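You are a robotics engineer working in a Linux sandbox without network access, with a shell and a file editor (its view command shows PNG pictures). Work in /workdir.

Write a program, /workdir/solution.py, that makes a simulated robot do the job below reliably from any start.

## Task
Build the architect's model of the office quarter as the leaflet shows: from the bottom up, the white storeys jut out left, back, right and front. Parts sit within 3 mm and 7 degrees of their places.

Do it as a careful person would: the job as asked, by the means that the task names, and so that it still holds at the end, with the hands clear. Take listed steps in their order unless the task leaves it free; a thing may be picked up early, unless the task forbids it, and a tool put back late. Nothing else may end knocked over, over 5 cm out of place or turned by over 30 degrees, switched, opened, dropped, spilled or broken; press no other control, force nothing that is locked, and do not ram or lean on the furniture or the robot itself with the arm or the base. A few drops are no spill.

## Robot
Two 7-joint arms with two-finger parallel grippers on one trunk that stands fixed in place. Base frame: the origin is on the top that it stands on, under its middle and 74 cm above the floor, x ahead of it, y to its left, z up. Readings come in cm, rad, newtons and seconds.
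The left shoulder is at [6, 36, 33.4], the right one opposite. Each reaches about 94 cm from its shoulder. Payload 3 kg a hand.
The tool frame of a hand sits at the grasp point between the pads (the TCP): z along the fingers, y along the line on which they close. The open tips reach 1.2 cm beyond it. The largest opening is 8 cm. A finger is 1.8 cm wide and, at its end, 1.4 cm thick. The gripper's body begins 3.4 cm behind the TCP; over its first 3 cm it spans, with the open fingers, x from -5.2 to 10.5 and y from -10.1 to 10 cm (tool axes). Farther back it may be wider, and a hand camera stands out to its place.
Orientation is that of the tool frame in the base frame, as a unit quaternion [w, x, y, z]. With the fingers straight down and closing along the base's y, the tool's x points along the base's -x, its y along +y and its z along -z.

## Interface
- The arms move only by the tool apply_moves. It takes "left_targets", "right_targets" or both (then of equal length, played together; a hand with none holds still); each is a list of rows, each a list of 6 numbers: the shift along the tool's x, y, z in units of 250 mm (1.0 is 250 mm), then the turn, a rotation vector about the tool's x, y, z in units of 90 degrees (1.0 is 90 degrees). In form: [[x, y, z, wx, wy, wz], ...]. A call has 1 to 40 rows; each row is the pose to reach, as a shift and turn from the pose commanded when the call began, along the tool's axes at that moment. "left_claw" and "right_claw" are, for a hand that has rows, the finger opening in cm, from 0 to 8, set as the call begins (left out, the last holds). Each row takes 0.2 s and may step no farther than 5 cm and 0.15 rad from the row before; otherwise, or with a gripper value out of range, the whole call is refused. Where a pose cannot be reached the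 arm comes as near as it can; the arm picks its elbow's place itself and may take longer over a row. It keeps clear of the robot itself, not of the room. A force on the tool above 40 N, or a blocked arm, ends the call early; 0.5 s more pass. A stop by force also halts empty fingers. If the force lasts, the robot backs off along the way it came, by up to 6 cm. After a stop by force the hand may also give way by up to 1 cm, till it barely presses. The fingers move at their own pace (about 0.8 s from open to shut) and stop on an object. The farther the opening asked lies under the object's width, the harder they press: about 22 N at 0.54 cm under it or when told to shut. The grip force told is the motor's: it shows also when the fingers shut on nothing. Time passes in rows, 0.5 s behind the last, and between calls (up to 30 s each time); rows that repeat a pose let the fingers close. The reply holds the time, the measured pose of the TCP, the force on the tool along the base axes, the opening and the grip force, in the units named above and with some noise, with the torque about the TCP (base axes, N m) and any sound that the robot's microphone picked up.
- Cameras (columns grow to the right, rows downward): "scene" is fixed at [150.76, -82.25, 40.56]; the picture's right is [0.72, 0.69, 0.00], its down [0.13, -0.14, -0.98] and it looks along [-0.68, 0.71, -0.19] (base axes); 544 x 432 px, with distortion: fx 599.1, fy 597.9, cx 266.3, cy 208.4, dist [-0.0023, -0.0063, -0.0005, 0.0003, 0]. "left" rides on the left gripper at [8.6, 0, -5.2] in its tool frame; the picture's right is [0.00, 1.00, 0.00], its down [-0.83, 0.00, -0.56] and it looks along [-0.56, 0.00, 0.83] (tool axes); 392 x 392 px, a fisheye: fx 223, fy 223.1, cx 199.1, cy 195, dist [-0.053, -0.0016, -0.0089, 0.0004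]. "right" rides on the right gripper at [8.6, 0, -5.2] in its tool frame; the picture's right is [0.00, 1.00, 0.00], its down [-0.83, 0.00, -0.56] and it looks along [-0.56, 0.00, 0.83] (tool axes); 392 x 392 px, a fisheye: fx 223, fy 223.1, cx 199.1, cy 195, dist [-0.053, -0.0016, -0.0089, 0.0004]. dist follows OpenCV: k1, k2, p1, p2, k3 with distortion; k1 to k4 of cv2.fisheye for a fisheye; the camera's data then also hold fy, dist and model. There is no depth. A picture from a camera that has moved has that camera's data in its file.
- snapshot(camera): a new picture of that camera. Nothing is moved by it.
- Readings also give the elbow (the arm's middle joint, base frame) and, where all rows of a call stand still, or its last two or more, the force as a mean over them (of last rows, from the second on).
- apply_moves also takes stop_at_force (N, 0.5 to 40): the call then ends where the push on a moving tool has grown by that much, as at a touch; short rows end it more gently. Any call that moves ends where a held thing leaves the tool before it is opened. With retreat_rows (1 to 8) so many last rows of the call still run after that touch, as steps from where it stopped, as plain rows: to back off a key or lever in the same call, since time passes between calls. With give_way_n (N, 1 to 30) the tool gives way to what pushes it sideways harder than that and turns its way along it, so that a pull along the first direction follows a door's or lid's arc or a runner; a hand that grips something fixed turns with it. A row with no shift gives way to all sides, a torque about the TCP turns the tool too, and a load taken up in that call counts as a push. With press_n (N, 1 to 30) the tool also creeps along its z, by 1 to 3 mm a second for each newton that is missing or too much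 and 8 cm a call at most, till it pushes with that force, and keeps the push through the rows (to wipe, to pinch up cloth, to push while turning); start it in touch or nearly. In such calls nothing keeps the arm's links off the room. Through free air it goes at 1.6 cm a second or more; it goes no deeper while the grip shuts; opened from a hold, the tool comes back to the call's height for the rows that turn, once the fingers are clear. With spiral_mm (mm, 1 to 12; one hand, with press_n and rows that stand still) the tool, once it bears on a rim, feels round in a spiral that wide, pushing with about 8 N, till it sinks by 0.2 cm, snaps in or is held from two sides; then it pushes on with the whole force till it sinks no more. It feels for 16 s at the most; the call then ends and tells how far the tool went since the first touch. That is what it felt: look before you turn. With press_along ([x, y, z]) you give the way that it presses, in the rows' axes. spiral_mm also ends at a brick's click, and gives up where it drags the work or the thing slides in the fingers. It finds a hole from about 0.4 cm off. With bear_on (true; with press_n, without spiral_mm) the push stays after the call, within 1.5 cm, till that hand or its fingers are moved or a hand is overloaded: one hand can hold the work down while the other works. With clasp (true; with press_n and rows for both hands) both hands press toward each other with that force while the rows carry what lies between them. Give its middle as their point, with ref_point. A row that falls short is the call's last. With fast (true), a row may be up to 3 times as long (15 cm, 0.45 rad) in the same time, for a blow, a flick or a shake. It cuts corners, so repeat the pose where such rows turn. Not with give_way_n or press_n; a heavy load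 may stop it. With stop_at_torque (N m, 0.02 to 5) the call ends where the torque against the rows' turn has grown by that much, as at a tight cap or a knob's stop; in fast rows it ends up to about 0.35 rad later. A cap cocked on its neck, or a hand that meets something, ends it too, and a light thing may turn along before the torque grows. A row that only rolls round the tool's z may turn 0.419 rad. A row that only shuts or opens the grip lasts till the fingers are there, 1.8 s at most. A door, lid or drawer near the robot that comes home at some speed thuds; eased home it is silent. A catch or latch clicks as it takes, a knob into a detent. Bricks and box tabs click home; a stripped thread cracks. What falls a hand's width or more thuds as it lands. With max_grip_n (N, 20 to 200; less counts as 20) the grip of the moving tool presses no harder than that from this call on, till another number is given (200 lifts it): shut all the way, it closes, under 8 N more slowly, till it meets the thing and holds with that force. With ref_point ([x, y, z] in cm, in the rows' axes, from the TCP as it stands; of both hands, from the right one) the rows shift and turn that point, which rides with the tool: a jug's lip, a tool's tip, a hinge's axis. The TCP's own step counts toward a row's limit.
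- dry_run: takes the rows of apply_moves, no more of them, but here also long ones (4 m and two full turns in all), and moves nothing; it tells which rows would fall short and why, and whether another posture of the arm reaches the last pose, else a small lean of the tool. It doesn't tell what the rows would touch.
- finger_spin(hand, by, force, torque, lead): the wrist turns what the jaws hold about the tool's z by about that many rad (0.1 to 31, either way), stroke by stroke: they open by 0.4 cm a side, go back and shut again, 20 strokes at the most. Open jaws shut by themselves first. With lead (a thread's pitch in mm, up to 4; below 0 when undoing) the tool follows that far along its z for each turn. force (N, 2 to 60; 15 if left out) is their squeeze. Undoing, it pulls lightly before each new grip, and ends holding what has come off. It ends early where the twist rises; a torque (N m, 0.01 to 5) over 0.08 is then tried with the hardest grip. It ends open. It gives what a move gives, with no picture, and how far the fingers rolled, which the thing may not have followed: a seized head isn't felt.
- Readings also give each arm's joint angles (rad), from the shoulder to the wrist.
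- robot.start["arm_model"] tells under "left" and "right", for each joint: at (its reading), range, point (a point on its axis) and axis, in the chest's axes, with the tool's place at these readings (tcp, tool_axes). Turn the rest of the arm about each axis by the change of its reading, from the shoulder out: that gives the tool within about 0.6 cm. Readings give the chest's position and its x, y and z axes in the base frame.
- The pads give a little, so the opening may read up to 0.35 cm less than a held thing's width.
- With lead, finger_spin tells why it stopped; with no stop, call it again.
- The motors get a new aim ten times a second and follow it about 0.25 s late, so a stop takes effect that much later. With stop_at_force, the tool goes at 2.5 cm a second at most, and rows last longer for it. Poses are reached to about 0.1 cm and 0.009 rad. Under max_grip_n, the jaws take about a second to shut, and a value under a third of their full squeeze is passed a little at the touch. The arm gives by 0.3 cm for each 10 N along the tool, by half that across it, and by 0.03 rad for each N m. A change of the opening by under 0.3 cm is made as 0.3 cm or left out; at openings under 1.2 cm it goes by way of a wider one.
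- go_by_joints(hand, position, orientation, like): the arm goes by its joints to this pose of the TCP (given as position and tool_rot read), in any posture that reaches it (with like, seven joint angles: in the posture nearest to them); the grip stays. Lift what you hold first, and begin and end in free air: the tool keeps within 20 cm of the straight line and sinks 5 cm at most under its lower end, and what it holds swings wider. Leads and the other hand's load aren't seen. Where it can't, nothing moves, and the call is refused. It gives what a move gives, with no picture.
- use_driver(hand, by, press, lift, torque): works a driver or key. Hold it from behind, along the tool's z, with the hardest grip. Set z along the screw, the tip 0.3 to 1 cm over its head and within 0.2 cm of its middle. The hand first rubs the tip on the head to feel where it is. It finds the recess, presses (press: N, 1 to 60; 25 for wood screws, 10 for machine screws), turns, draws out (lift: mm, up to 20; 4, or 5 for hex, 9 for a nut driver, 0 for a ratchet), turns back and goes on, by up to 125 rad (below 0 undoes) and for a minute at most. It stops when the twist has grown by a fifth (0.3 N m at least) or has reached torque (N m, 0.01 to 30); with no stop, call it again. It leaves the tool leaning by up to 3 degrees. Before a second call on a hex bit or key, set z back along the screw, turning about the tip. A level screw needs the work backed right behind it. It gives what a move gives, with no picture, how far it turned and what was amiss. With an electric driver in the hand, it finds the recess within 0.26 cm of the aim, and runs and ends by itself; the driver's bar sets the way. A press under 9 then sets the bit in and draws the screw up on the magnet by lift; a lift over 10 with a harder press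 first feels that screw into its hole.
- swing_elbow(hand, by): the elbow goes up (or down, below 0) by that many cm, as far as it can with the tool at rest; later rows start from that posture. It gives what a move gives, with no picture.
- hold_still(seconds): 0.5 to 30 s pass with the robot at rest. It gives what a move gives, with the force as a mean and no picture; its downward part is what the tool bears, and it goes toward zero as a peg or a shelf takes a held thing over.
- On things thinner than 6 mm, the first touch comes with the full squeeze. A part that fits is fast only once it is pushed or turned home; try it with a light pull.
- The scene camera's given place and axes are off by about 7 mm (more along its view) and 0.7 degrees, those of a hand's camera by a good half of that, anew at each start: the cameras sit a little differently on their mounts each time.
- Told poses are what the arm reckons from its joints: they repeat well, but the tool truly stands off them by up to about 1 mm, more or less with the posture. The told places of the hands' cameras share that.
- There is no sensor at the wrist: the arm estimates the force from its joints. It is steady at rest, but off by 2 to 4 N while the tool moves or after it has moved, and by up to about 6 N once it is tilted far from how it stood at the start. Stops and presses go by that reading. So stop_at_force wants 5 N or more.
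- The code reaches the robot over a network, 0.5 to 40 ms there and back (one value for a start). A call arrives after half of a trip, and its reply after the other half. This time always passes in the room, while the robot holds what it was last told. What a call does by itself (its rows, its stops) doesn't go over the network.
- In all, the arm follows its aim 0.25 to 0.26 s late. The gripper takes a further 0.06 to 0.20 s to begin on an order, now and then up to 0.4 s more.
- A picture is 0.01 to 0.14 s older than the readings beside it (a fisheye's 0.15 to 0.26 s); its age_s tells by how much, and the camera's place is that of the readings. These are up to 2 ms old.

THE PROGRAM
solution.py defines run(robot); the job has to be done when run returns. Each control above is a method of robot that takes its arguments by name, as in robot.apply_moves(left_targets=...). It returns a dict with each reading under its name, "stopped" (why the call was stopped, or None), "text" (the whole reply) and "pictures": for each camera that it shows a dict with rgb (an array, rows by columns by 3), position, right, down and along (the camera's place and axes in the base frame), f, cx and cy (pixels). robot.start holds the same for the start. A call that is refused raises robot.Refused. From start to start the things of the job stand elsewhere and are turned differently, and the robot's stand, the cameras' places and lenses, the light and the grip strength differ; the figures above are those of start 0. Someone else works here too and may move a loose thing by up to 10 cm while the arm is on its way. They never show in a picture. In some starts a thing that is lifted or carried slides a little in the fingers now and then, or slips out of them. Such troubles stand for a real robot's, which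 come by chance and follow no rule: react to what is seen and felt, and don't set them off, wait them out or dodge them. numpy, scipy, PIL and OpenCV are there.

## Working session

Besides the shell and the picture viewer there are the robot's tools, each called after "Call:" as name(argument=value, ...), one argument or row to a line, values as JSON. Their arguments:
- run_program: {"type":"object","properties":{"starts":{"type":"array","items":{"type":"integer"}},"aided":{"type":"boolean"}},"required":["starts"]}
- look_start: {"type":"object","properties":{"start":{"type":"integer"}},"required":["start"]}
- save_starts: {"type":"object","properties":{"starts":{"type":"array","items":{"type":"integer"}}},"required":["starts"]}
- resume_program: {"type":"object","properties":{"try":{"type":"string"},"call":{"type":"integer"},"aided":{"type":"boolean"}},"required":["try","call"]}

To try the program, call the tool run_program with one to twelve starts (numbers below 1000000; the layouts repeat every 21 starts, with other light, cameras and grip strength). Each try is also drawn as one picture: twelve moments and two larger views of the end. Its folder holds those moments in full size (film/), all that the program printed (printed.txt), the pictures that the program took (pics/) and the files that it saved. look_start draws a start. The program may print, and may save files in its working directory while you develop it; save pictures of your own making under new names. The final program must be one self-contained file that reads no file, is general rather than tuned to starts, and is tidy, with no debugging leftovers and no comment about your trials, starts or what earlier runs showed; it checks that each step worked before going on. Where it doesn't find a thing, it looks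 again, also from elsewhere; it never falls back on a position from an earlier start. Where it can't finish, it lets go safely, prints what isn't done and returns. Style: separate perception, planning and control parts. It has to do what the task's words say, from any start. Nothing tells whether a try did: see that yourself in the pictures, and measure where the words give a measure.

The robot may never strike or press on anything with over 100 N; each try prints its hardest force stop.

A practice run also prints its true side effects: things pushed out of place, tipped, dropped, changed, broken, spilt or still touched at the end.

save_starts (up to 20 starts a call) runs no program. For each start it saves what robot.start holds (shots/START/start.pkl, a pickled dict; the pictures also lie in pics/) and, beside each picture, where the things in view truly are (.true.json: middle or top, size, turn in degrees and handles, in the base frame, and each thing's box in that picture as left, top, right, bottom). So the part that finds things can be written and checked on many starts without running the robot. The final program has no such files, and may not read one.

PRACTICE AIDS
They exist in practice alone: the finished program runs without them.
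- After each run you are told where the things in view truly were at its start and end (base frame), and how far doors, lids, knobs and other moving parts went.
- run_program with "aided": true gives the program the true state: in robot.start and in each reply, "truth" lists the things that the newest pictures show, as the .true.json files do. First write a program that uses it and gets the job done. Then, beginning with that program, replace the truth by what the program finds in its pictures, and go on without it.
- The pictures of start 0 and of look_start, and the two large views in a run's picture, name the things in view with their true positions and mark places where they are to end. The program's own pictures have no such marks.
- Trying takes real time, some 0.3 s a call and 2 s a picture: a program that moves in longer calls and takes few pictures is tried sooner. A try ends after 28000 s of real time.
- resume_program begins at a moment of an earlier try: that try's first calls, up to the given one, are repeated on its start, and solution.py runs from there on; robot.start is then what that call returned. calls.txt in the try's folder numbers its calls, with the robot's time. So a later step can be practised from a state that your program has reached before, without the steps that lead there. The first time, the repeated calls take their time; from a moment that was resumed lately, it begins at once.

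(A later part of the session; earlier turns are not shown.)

View /tmp/a.png

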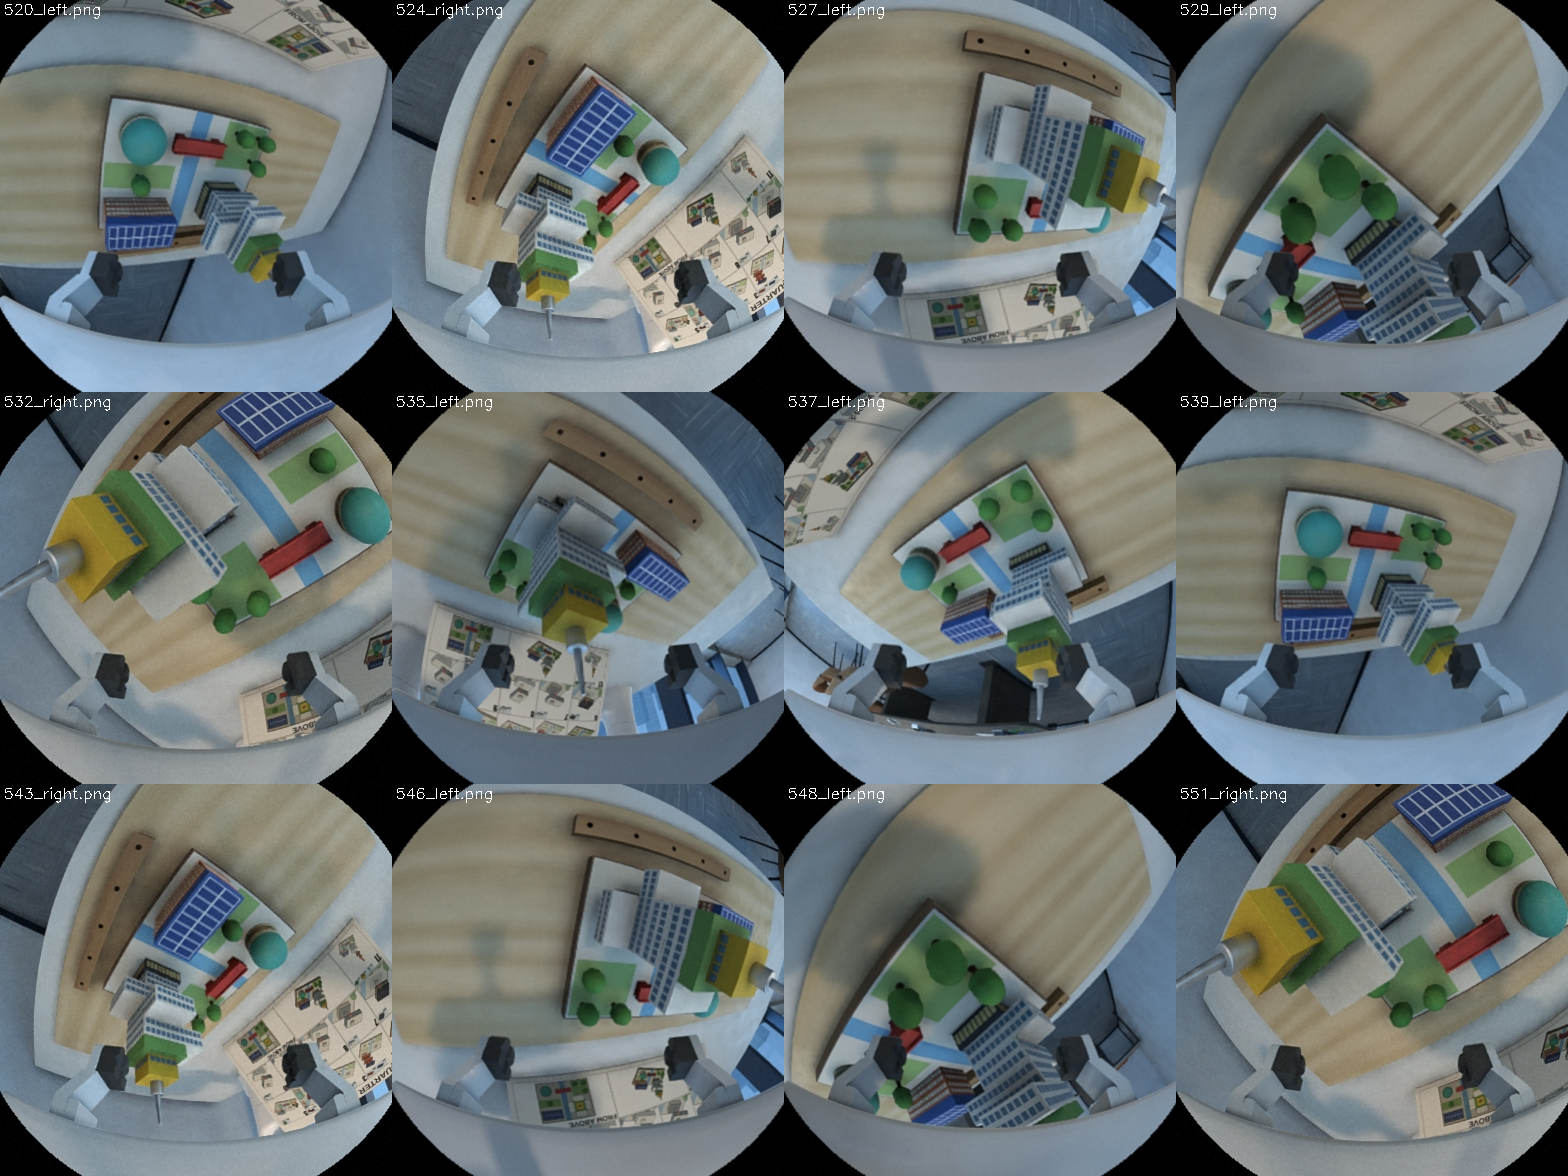

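```bash
cd /workdir && sed -n 1,59p src/3_perception.py && sed -n 136,400p src/3_perception.py
```

```text
# ======================================================================================
# Perception
# ======================================================================================

# The hand camera as built, in the tool frame; its columns are right, down and along.
CAMERA_MOUNT = pose((8.6, 0, -5.2), turn(EY, -34.25) @ turn(EZ, 90))
EDGE_DIRECTIONS = 8
FOCAL_LENGTH = 223
SURE, LIKELY, DOUBTFUL = 0.45, 0.36, 0.22
TONE_AXES = np.array([[1 / 3, 1 / 3, 1 / 3], [0.5, 0, -0.5], [-0.5, 1, -0.5]], np.float32)
PAINT_TONES = np.array(list(PAINTS.values()), np.float32)
PAINT_SPREADS = np.c_[np.full(len(PAINTS), 0.5),
                      0.07 + 0.15 * np.hypot(PAINT_TONES[:, 1], PAINT_TONES[:, 2]),
                      0.022 + 0.15 * np.hypot(PAINT_TONES[:, 1], PAINT_TONES[:, 2])].astype(np.float32)
PAINT_SPREADS[PAINT_INDEX["mirror"]] *= 1.6


def colour_tones(rgb):
    """Brightness, warmth and greenness on a log scale, where a change of light is only a shift."""
    return np.log(np.asarray(rgb, np.float32) + 8) @ TONE_AXES.T


def paint_match(tones, paints):
    """How well tones agree with paints, from 0 to 1. Being darker counts less, as shade does that."""
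    errors = (tones - PAINT_TONES[paints]) / PAINT_SPREADS[paints]
    errors[..., 0] = np.maximum(errors[..., 0], 0.65 * errors[..., 0])
    return np.exp(-0.5 * np.sum(errors ** 2, -1))


def finger_solids(opening, margin=0.0):
    """The two fingers in the tool frame, each as pad, slanted shank and root."""
    solids = []
    for side in (-1, 1):
        def layer(z, inner, outer, half):
            return [(x * (half + margin), side * (opening / 2 + y), z)
                    for x in (-1, 1) for y in (inner, outer + margin)]
        solids.append(Solid(layer(1.22 + margin, 0, 1.42, 0.9) + layer(-0.6 - margin, 0, 1.5, 0.92)))
        solids.append(Solid(layer(-0.5, 0.9 - margin, 1.5, 0.95) + layer(-2.2, 1.3 - margin, 2.62, 1.05)))
        solids.append(Solid(layer(-2.1, 1.0 - margin, 2.62, 1.05) + layer(-3.5, 1.0 - margin, 2.62, 1.05)))
    return solids


class Camera:
    """What is learned about a hand's camera: its true seat on the mount and its white."""

    def __init__(self):
        self.correction = np.eye(4)
        self.white = None

    def take_white(self, plinth, views):
        """Takes the plinth's grey as the colour that the paints are told against."""
        spots = transform(plinth, PLINTH.spot_points[PLINTH.spot_paints == PAINT_INDEX["grey"]])
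        views = [view for view in views if view.camera is self]
        tones = [view.sample(view.raw_tones, view.project(spots)[None])[0][view.sees(spots)] for view in views]
        self.white = np.median(np.vstack(tones), axis=0)
        for view in views:
            view.paint_maps.clear()



    def paint_map(self, paint):
        if paint not in self.paint_maps:
            match = paint_match(self.raw_tones - self.camera.white, paint)
            self.paint_maps[paint] = (255 * np.sqrt(match)).astype(np.uint8)
        return self.paint_maps[paint]

    def novelty(self, things):
        """A weight for each pixel, which is low where one of the known things is seen."""
        weights = np.ones(self.rgb.shape[:2], np.float32)
        for thing in things:
            pixels = self.project(transform(thing.frame, thing.shape.skin))
            pixels = np.rint(pixels[self.covers(pixels, -40)]).astype(np.int32)
            if len(pixels) > 2:
                cv2.fillConvexPoly(weights, cv2.convexHull(pixels), 0.35)
        return cv2.erode(weights, np.ones((3, 3)))

    def seed_map(self, shape, known):
        """High where the shape's paint is ringed by edges of all directions, and no known thing accounts for it."""
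        blur, novelty = 5 * shape.solids[0].radius, self.novelty(known)
        clarity, cosine, sine = self.edge_field()
        clarity, cosine, sine = (cv2.GaussianBlur(clarity * part, (0, 0), blur) for part in (1, cosine, sine))
        paint = cv2.GaussianBlur(novelty * (self.paint_map(shape.main_paint) / np.float32(255)) ** 2, (0, 0), blur / 2)
        return paint * np.sqrt((clarity - np.hypot(cosine, sine) - 0.02).clip(0))


def outline_samples(shape, eye):
    """Samples along the outlines of a shape's rounded solids, as seen from an eye in its frame."""
    rows = []
    for corners, paint, weight in shape.outlines:
        middle = corners.mean(0)
        ahead = unit(middle - eye)
        basis = rotation_onto(EZ, ahead)
        local = (corners - eye) @ basis
        flat = (local[:, :2] / local[:, 2:] * np.linalg.norm(middle - eye)).astype(np.float32)
        loop = cv2.convexHull(flat, returnPoints=False)[:, 0]
        loop = np.r_[loop, loop[0]]
        arc = np.r_[0, np.cumsum(np.linalg.norm(np.diff(flat[loop], axis=0), axis=1))]
        count = max(6, int(arc[-1] / shape.spacing))
        at = (np.arange(count) + 0.5) * arc[-1] / count
        points, before, after = (np.stack([np.interp((at + step) % arc[-1], arc, corners[loop, axis])
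                                           for axis in range(3)], 1) for step in (0, -0.06, 0.06))
        tangents = unit(after - before)
        inward = unit(np.cross(tangents, points - eye))
        inward *= 2 * np.sum(inward * (middle - points), 1, keepdims=True)
        free = ~shape.buried(points - 0.06 * unit(inward), 0.0)
        paints = np.tile([paint, UNKNOWN_PAINT], (count, 1))
        rows.append([column[free] for column in
                     (points, tangents, np.stack([inward, inward], 1), paints, np.full(count, weight))])
    return rows


def edge_samples(shape, eye):
    """Points, tangents, face vectors, paints and weights of the edges that face an eye in the shape's frame.

    Edges count less where they are foreshortened, crowded by the next one or alike on both sides.
    """
    facing = np.einsum("nfk,nk->nf", shape.edge_normals, eye - shape.edge_points) > 0
    paints = np.where(facing, shape.edge_paints, UNKNOWN_PAINT)
    shown = facing.any(1)
    rows = [[column[shown] for column in
             (shape.edge_points, shape.edge_tangents, shape.edge_across, paints, shape.edge_weights)]]
    columns = [np.concatenate(column) for column in zip(*rows, *outline_samples(shape, eye))]
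    lifted = columns[0] + 0.05 * unit(eye - columns[0])
    clear = ~np.any([solid.hides(eye, lifted) for solid in shape.solids], axis=0)
    points, tangents, across, paints, weights = (column[clear] for column in columns)
    scale = FOCAL_LENGTH / np.linalg.norm(points - eye, axis=1)
    aside = np.cross(tangents, unit(points - eye))
    widths = np.abs(np.einsum("nfk,nk->nf", across, unit(aside))) * scale[:, None]
    weights = weights * np.clip(np.linalg.norm(aside, axis=1) * scale * shape.spacing / 2.5, 0, 1)
    weights *= np.clip(np.where(paints != UNKNOWN_PAINT, widths, 9).min(1) / 2 - 0.4, 0.15, 1)
    weights *= np.where(paints[:, 0] == paints[:, 1], 0.3, 1)
    return points, tangents, across, paints, weights


def spot_weights(shape, eye):
    """How squarely each painted spot faces an eye in the shape's frame."""
    facing = np.sum(shape.spot_normals * unit(eye - shape.spot_points), 1).clip(0)
    return facing * ~np.any([solid.hides(eye, shape.spot_points) for solid in shape.solids], axis=0)


# Edge samples matched in a picture: pixels per cm across the edge, how far off the edge was found
# (pixels), how clear it was (0 to 1) and how much the sample counts.
Matches = namedtuple("Matches", "points gradients offsets clarity weights")


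def match_edges(shape, frame, view, solids, reach):
    """Looks across each visible edge of the shape, up to reach pixels, for the picture's edge."""
    points, tangents, across, paints, weights = edge_samples(shape, transform(inverse(frame), view.eye))
    points = transform(frame, points)
    seen = view.sees(points, solids) if len(points) else np.zeros(0, bool)
    if seen.sum() < 3:
        return None
    points, paints, weights = points[seen], paints[seen], weights[seen]
    tangents, across = tangents[seen] @ frame[:3, :3].T, across[seen] @ frame[:3, :3].T
    pixels = view.project(points)
    jacobian = (view.project(points[:, None] + 0.01 * np.eye(3)) - pixels[:, None]) / 0.01
    run = unit(np.einsum("nk,nkp->np", tangents, jacobian))
    normal = run[:, ::-1] * [1, -1]
    gradients = np.einsum("nkp,np->nk", jacobian, normal)
    widths = np.einsum("nfk,nk->nf", across, gradients)
    known = paints != UNKNOWN_PAINT

    steps = np.arange(-reach - 2, reach + 3)
    line = pixels[:, None] + steps[:, None] * normal[:, None]
    profile = sum(view.sample(view.rgb, line + shift * run[:, None]) for shift in (-1.0, 0.0, 1.0)) / 3
    slope = np.linalg.norm(profile[:, 2:] - profile[:, :-2], axis=2)
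    contrast = slope / (0.03 * profile[:, 1:-1].sum(2) + 5)
    before, here, after = slope[:, :-2], slope[:, 1:-1], slope[:, 2:]
    clarity = (contrast ** 2 / (contrast ** 2 + 1))[:, 1:-1] * ((here >= before) & (here > after))
    tones = view.tones(line)
    for face in range(2):
        beside = np.where((widths[:, face] > 0)[:, None, None], tones[:, 4:], tones[:, :-4])
        beyond = np.where((widths[:, face] > 0)[:, None, None], tones[:, :-4], tones[:, 4:])
        inner, outer = (paint_match(side, paints[:, face, None]) for side in (beside, beyond))
        agreement = (0.15 + 0.85 * np.sqrt(inner)) * np.clip(1 + inner - outer, 0.3, 1)
        clarity = clarity * np.where(known[:, face, None], agreement, 1) ** (1 / known.sum(1))[:, None]
    best = np.argmax(clarity * np.exp(-0.5 * (steps[2:-2] / (0.6 * reach)) ** 2), axis=1)
    rows = np.arange(len(best))
    before, here, after = before[rows, best], here[rows, best], after[rows, best]
    offsets = steps[2:-2][best] + np.clip(0.5 * (after - before) / (2 * here - before - after + 1e-6), -0.5, 0.5)
    return Matches(points, gradients, offsets, clarity[rows, best], weights)


def twist_rows(matches, centre):
    return np.c_[matches.gradients, np.cross(matches.points - centre, matches.gradients)]


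def robust_weights(matches, residuals, scale):
    return matches.weights * matches.clarity / (1 + (residuals / scale) ** 2) ** 2 / (2 * scale) ** 2


def belief(shift, spin, axes=np.eye(3)):
    """The information matrix of a pose known to shift (cm) and spin (degrees), each per axis or for all."""
    basis = np.kron(np.eye(2), axes)
    spreads = np.r_[np.broadcast_to(shift, 3), np.radians(np.broadcast_to(spin, 3))]
    return basis @ np.diag(spreads ** -2.0) @ basis.T


Fit = namedtuple("Fit", "frame score edges colour seen information")


def judge(shape, frame, views, solids):
    """How much of the shape's edges and paints the views show at this pose, and how much they could."""
    found = possible = painted = spots = 0.0
    for view in views:
        matches = match_edges(shape, frame, view, solids, 2)
        if matches is None:
            continue
        found += np.sum(matches.weights * matches.clarity * np.exp(-0.5 * (matches.offsets / 0.9) ** 2))
        possible += matches.weights.sum()
        points = transform(frame, shape.spot_points)
        facing = spot_weights(shape, transform(inverse(frame), view.eye)) * view.sees(points, solids)
        painted += facing @ paint_match(view.tones(view.project(points)[None])[0], shape.spot_paints) ** 0.5
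        spots += facing.sum()
    edges, colour = found / (possible + 2), (painted + 0.3) / (spots + 0.5)
    return Fit(frame, edges * np.sqrt(colour), edges, colour, possible, None)


def fit(shape, frame, views, solids, prior, reaches=(6, 4, 3, 2, 2), expected=None):
    """Moves a shape's pose onto the edges in the views, held by a prior about the expected pose."""
    expected = frame if expected is None else expected
    information = prior
    for reach in reaches:
        found = [m for m in (match_edges(shape, frame, view, solids, reach) for view in views) if m is not None]
        if not found:
            break
        matches = Matches(*(np.concatenate(column) for column in zip(*found)))
        centre = transform(frame, shape.centre)
        rows, pull = twist_rows(matches, centre), twist_between(frame, expected, shape.centre)
        twist = np.zeros(6)
        for scale in np.geomspace(reach, reach / 3.5, 4):
            weighted = rows.T * robust_weights(matches, matches.offsets - rows @ twist, scale)
            information = weighted @ rows + prior
            twist = np.linalg.solve(information, weighted @ matches.offsets + prior @ pull)
        frame = twisted(frame, twist, centre)
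    return judge(shape, frame, views, solids)._replace(information=information)


def best_of(fits):
    """The fit with the highest score, or None if there is none."""
    return max(filter(None, fits), key=lambda result: result.score, default=None)


def calibrate(plinth, views, solids):
    """Finds each camera's seat on its mount, and the plinth's pose, from views of the plinth.

    Each view may stand off by a little on its own, as the arm's told poses do.
    """
    cameras = list(dict.fromkeys(view.camera for view in views))
    size = 6 + 6 * len(cameras) + 3 * len(views)
    prior = np.diag(np.r_[np.diag(belief((5, 5, 0.1), (0.1, 0.1, 10))),
                          np.tile(np.diag(belief(0.4, 0.5)), len(cameras)), np.full(3 * len(views), 0.04 ** -2)])
    total = np.zeros(size)
    for reach in (9, 7, 5, 3, 2, 2):
        found = []
        for index, view in enumerate(views):
            matches = match_edges(PLINTH, shifted(plinth, total[size - 3 * (index + 1):][:3]), view, solids, reach)
            if matches is None:
                continue
            rows = np.zeros((len(matches.points), size))
            rows[:, :6] = twist_rows(matches, plinth[:3, 3])
            first = 6 + 6 * cameras.index(view.camera)
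            rows[:, first:first + 6] = -twist_rows(matches, view.eye) @ np.kron(np.eye(2), view.frame[:3, :3])
            rows[:, size - 3 * (index + 1):][:, :3] = matches.gradients
            found.append((*matches, rows))
        *columns, rows = (np.concatenate(column) for column in zip(*found))
        matches, step = Matches(*columns), np.zeros(size)
        for scale in np.geomspace(reach, reach / 3.5, 4):
            weighted = rows.T * robust_weights(matches, matches.offsets - rows @ step, scale)
            step = np.linalg.solve(weighted @ rows + prior, weighted @ matches.offsets - prior @ total)
        total += step
        plinth = twisted(plinth, step[:6], plinth[:3, 3])
        for index, camera in enumerate(cameras):
            camera.correction = camera.correction @ twisted(np.eye(4), step[6 + 6 * index:][:6], np.zeros(3))
    return plinth


def draw(weights, count):
    """Indices of count samples, spread over the weights."""
    total = np.cumsum(weights + 1e-9)
    return np.searchsorted(total, (np.arange(count) + 0.5) / count * total[-1])


@lru_cache(maxsize=1000)
def template(shape, direction):
    """A fixed number of edge points, tangents, spots and paints, as seen from a direction in the shape's frame."""
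    eye = shape.anchor + unit(direction) * (20 + shape.radius)
    points, tangents, _, _, weights = edge_samples(shape, eye)
    edges, spots = draw(weights, 48 + 4 * int(shape.radius)), draw(spot_weights(shape, eye), 16 + 2 * int(shape.radius))
    return (points[edges] - shape.anchor, tangents[edges],
            shape.spot_points[spots] - shape.anchor, shape.spot_paints[spots])


def rate_poses(shape, rotations, anchors, views):
    """Rough scores, by rotation and anchor place, of the shape in the views. The places lie close together."""
    middle = anchors.mean(0)
    edges = colour = 0.0
    for view in views:
        directions = np.rint(4 * unit(view.eye - middle) @ rotations).astype(int)
        points, tangents, spots, paints = map(np.array, zip(*(template(shape, tuple(d)) for d in directions.tolist())))
        points, tangents, spots = (vectors @ rotations.transpose(0, 2, 1) for vectors in (points, tangents, spots))
        pixels = view.project(middle + points)
        run = view.project(middle + points + 0.05 * tangents) - pixels
        layers = np.rint(np.arctan2(-run[..., 0], run[..., 1]) / np.pi * EDGE_DIRECTIONS).astype(int) % EDGE_DIRECTIONS
        height, width = view.rgb.shape[:2]
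        shifts = np.rint(view.project(anchors) - view.project(middle)).astype(int) @ [1, width]

        def mean_of(maps, layers, pixels):
            shown = view.covers(pixels, 10)
            index = np.where(shown, layers * height * width + np.rint(pixels).astype(int) @ [1, width], 0)
            values = maps.take(index[..., None] + shifts, mode="clip").astype(np.float32)
            return np.einsum("rm,rmn->rn", (shown / (shown.sum(1, keepdims=True) + 5) / 255).astype(np.float32), values)

        used, paint_layers = np.unique(paints, return_inverse=True)
        edges = edges + mean_of(view.edge_maps, layers, pixels)
        colour = colour + mean_of(np.array([view.paint_map(paint) for paint in used]),
                                  paint_layers.reshape(paints.shape), view.project(middle + spots))
    return edges * colour / len(views) ** 2


def best_poses(shape, rotations, middles, reach, step, views):
    """For each rotation the best score and anchor place, out of squares of places about the middles."""
    squares = [grid(middle, reach, step) for middle in middles]
    scores, places = np.hstack([rate_poses(shape, rotations, square, views) for square in squares]), np.vstack(squares)
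```

```bash
cd /workdir && sed -n '/^class World/,$p' src/3_perception.py; grep -n -i "tree" src/2_kit.py
```

```text
class World:
    """What is known of the things on the table: the layout, the loose parts and the model so far."""

    def __init__(self):
        self.board = self.leaflet = self.plinth = None
        self.loose, self.seated, self.phantoms, self.lost = [], {}, [], []
        self.leaning = set()

    @property
    def things(self):
        return [thing for thing in (self.board, self.leaflet, self.plinth, *self.seated.values(), *self.loose) if thing]

    def solids(self, without=None):
        return [solid for thing in self.things if thing is not without for solid in thing.body.solids]

    def unseat(self, index):
        self.leaning.discard(index)
        return self.seated.pop(index)

    def stack_tops(self):
        """The seated steps that carry no other part yet."""
        return sorted(set(self.seated) - {STEPS[index].carrier for index in self.seated})

    def near_model(self, point):
        return bool(self.seated) and self.plinth.body.distances(np.array([[*point[:2], PLINTH_TOP]]), 5.0)[0] < 5.0

    def place(self, index):
        return self.plinth.frame @ STEPS[index].place

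    def find_layout(self, views, middle):
        """Finds the plinth, the board and the leaflet in pictures from high up. Tells whether it did."""
        level = belief((3, 3, 0.05), (0.1, 0.1, 5))
        plinth = scan(PLINTH, yaws(3), (*middle, BOARD_TOP + PLINTH.anchor[2]), (15, 24), views, [], level)
        if plinth.score < 0.75 * DOUBTFUL:
            return False
        self.plinth = Thing(PLINTH, plinth.frame)
        for camera in {view.camera for view in views}:
            camera.take_white(plinth.frame, views)
        across = np.vstack([yaws(1.5, 66, 115), yaws(1.5, -114, -65)])
        under = (*self.plinth.centre[:2], BOARD.anchor[2])
        board = scan(BOARD, across, under, (9, 15), views, self.plinth.body.solids, level)
        self.board = Thing(BOARD, board.frame)
        self.turn_board(views)
        behind = self.board.centre * (1, 1, 0) + (-24, 0, LEAFLET_FOOT)
        leaflet = scan(LEAFLET, yaws(2, 60, 121) @ LEAFLET_LEAN, behind, (9, 27), views, [],
                       belief((3, 3, 0.1), (1, 1, 5)))
        self.leaflet = Thing(LEAFLET, leaflet.frame)
        return min(board.score, leaflet.score) > DOUBTFUL / 2

    def turn_board(self, views):
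        """Turns the board, whose outline is the same both ways round, so that most of its rack is borne out."""
        fits = [fit(BOARD, self.board.frame @ pose(rotation=rotation), views, self.solids(self.board),
                    belief((0.5, 0.5, 0.05), (0.1, 0.1, 1)), (5, 3, 2)) for rotation in yaws(180)]
        self.board.move_to(max(fits, key=lambda result: result.score * result.seen).frame)

    def calibrate(self, views):
        self.plinth.move_to(calibrate(self.plinth.frame, views, []))
        for camera in {view.camera for view in views}:
            camera.take_white(self.plinth.frame, views)

    def track_layout(self, views):
        """Refits the board and the leaflet. Their edges are easily mixed up, so the fit starts from many shifts."""
        for thing, lean, steps, across in ((self.board, 0.1, 10, [-0.4, 0.4]), (self.leaflet, 1.0, 2, [-0.6, 0, 0.6])):
            prior, solids = belief((0.5, 0.5, 0.05), (lean, lean, 1)), self.solids(thing)
            starts = [shifted(thing.frame @ pose(0.7 * step * EX), shift * EX)
                      for step in range(-steps, steps + 1) for shift in across]
            thing.move_to(best_of(fit(thing.shape, start, views, solids, prior, (5, 3, 2)) for start in starts).frame)
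        self.turn_board(views)

    def move_plinth(self, frame):
        change = frame @ inverse(self.plinth.frame)
        for thing in [self.plinth, *self.seated.values()]:
            thing.move_to(change @ thing.frame)

    def track_plinth(self, views, hiding=()):
        """Refits the plinth, and the model with it, if enough of it is in sight. False if it is not where it was."""
        level = pose((*self.plinth.frame[:2, 3], BOARD_TOP), turn(EZ, heading(self.plinth.frame[:3, 0])))
        result = fit(PLINTH, level, views, self.solids(self.plinth) + list(hiding),
                     belief((0.4, 0.4, 0.08), (0.12, 0.12, 1.5)))
        if result.score > DOUBTFUL and result.seen > 30:
            self.move_plinth(result.frame)
        return result.score > DOUBTFUL or result.seen < 60

    def find_plinth(self, views):
        middle = (*self.plinth.frame[:2, 3], BOARD_TOP + PLINTH.anchor[2])
        result = scan(PLINTH, yaws(3), middle, 12, views, [], belief((3, 3, 0.05), (0.1, 0.1, 5)))
        if result.score > DOUBTFUL:
            self.move_plinth(result.frame)
        return self.track_plinth(views)

    def track(self, thing, views, hiding=(), slack=0.3):
        """Refits a part that is thought not to have moved, or only a little."""
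        shape, solids = thing.shape, self.solids(thing) + list(hiding)
        lean = 4 if shape.is_peg else 1.5
        prior = belief((slack, slack, 0.06), (lean, lean, 5))
        result = fit(shape, thing.frame, views, solids, prior)
        if result.score < 0.7 * thing.score and result.seen > 5 and slack > 0.2:
            rotations = yaws(5, -20, 21) @ thing.frame[:3, :3]
            scores, anchors = best_poses(shape, rotations, [transform(thing.frame, shape.anchor)], 1.2, 0.15, views)
            start = anchored(shape, anchors[scores.argmax()], rotations[scores.argmax()])
            nudged = fit(shape, start, views, solids, prior)
            if nudged.score > max(1.3 * result.score, 0.7 * thing.score) and nudged.seen > 0.6 * result.seen:
                return nudged
        return result

    def track_loose(self, views, target=None):
        """Refits the loose parts that the views show well, and returns those that are gone, after dropping them.

        A part that was thought gone before, and was found at the same place again, is given up less readily.
        """
        gone = []
        for thing in self.loose:
            near = [view for view in best_views(views, thing.centre, self.solids(thing), 3)
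                    if np.linalg.norm(view.eye - thing.centre) < 27]
            if thing is target:
                near = views
            if near:
                result = self.track(thing, near)
                least = min(0.55 * thing.score, DOUBTFUL) * 0.6 ** count_alike(self.lost, thing.shape, thing.frame)
                if result.score < least and (thing is target or result.seen > 15):
                    gone.append(thing)
                elif thing is target or result.score > 0.85 * thing.score:
                    thing.move_to(result.frame)
        self.loose = [thing for thing in self.loose if thing not in gone]
        self.lost += gone
        return gone

    def forget(self, thing):
        """Drops a loose part that could not be taken. A find at the same place counts for less from now on."""
        self.loose.remove(thing)
        self.phantoms.append(thing)

    def credit(self, shape, result):
        """A find; unless it is sure, with its score lowered for each time that no such part could be taken there."""
        misses = count_alike(self.phantoms, shape, result.frame) if result.score < SURE else 0
        return result._replace(score=result.score * 0.85 ** misses)

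    def missing(self, held=()):
        """How many parts of each kind are not accounted for."""
        known = [thing.shape for thing in [*self.loose, *self.seated.values(), *held]]
        return {shape: count - known.count(shape) for shape, count in KIT.items() if count > known.count(shape)}

    def aim(self, index):
        """Where to seat a step's part: at its place, but within the play of its socket on the carrier."""
        step, place = STEPS[index], self.place(index)
        if step.carrier is None:
            return place
        carrier = self.seated[step.carrier].frame
        offset = (carrier[:3, 3] - self.place(step.carrier)[:3, 3]) * (1, 1, 0)
        play = 0.0 if step.shape.is_peg else 0.08
        return shifted(place, unit(offset) * max(np.linalg.norm(offset) - play, 0))

    def righting(self, index, frame):
        """The turn about its hole that brings the crown of a step's tree from a frame to right above the hole."""
        pivot = self.place(index)[:3, 3] + 0.65 * TREE_DEPTH * EZ
        rotation = rotation_onto(unit(transform(frame, TREE.anchor) - pivot), EZ)
        return pose(pivot - rotation @ pivot, rotation)

    def undone(self):
        return [index for index in range(len(STEPS)) if index not in self.seated or index in self.leaning]

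    def open_steps(self):
        """The steps that are not done and have their carrier, in their order."""
        return [index for index in self.undone() if STEPS[index].carrier in (None, *self.seated)]

    def misfit(self, index, frame):
        """How far, in cm and degrees, a pose is from a step's place."""
        shape, place = STEPS[index].shape, self.place(index)
        points = [shape.centre, shape.anchor]
        distance = np.linalg.norm(transform(frame, points) - transform(place, points), axis=1).max()
        if shape.is_round:
            return distance, degrees_between(frame[:3, 2], place[:3, 2])
        turns = Rotation.from_matrix((inverse(frame) @ place @ shape.symmetries)[:, :3, :3])
        return distance, np.degrees(turns.magnitude().min())


def measure_held(shape, expected, view, solids, as_taken, height_known=False):
    """Fits a part between the fingers. It may have slid or swung there, or still sit as it was taken.

    The larger a slip, the better it has to explain the picture; more so for the spire, which mirrors its surroundings.
    """
    axes, tilt = view.tool[:3, :3], 4 if shape.is_peg else 1.5

    def best_from(starts, shift, swing, reaches):
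        prior = belief(shift, (tilt, swing, tilt), axes) + belief((9, 9, 0.02 if height_known else 9), 90)
        return best_of(fit(shape, start, [view], solids, prior, reaches) for start in starts)

    def slipped(asides, drops, swings):
        return [twisted(expected, np.r_[aside * axes[:, 0] - drop * EZ, np.radians(swing) * axes[:, 1]],
                        view.tool[:3, 3])
                for aside, drop, swing in itertools.product(asides, [0] if height_known else drops, swings)]

    best, first = (best_from([start], (0.15, 0.05, 0.08), tilt + 1, (5, 3, 2, 2)) for start in (expected, as_taken))
    if first.score > 1.1 * best.score and not height_known:
        best = first
    least = max(best.score, DOUBTFUL / 2) * (1.35 if shape is SPIRE else 1)
    long_slides = [] if shape.is_peg else slipped([0], (1.2, 1.6, 2.0, 2.4), (0, -8, 8))
    slips = [(slipped([0], (0, 0.4, 0.8), [0]) + slipped((-0.6, 0.6), [0], [0]), 5, 1.25 * least),
             (slipped([0], (0, 0.4, 0.8), (-12, 12)) + long_slides, 12, 1.45 * least),
             (slipped((0, -0.8, 0.8, -1.6, 1.6), (0, 0.7), (0, -25, 25, -50, 50)), 12, max(1.6 * least, LIKELY))]
    for starts, swing, enough in slips[:2 if best.score > DOUBTFUL else 3]:
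        slid = best_from(starts, (0.4, 0.06, 0.4), swing, (7, 4, 3, 2, 2))
        if slid.score > max(enough, 1.15 * best.score):
            best = slid
    return best
181:TREE_SITES = [(7.0, 0.4), (-10.0, -7.4), (-10.0, -3.4), (-5.8, -7.4)]
184:TREE_DEPTH, BRIDGE_DEPTH, SPIRE_DEPTH = 1.1, 1.1, 0.9
277:def make_tree():
278:    shape = Shape("tree", 0, 0.25)
328:    for site in TREE_SITES:
348:                        [(-12.8, RACK_TOP), (-12, RACK_TOP - TREE_DEPTH), (-11.2, RACK_TOP)]]
373:BRIDGE, TREE, LOBBY, STOREY = make_bridge(), make_tree(), make_lobby(), make_storey()
388:            depth = {TREE: TREE_DEPTH, BRIDGE: BRIDGE_DEPTH, SPIRE: SPIRE_DEPTH}.get(shape)
396:    for number, site in enumerate(TREE_SITES, 1):
397:        stack(site, [(f"tree {number}", TREE, 0)])
409:       for shape in (WING, ROOF, DOME, BRIDGE, TOP, GARDEN, TREE, LOBBY, HALL, STOREY, SPIRE)}
```

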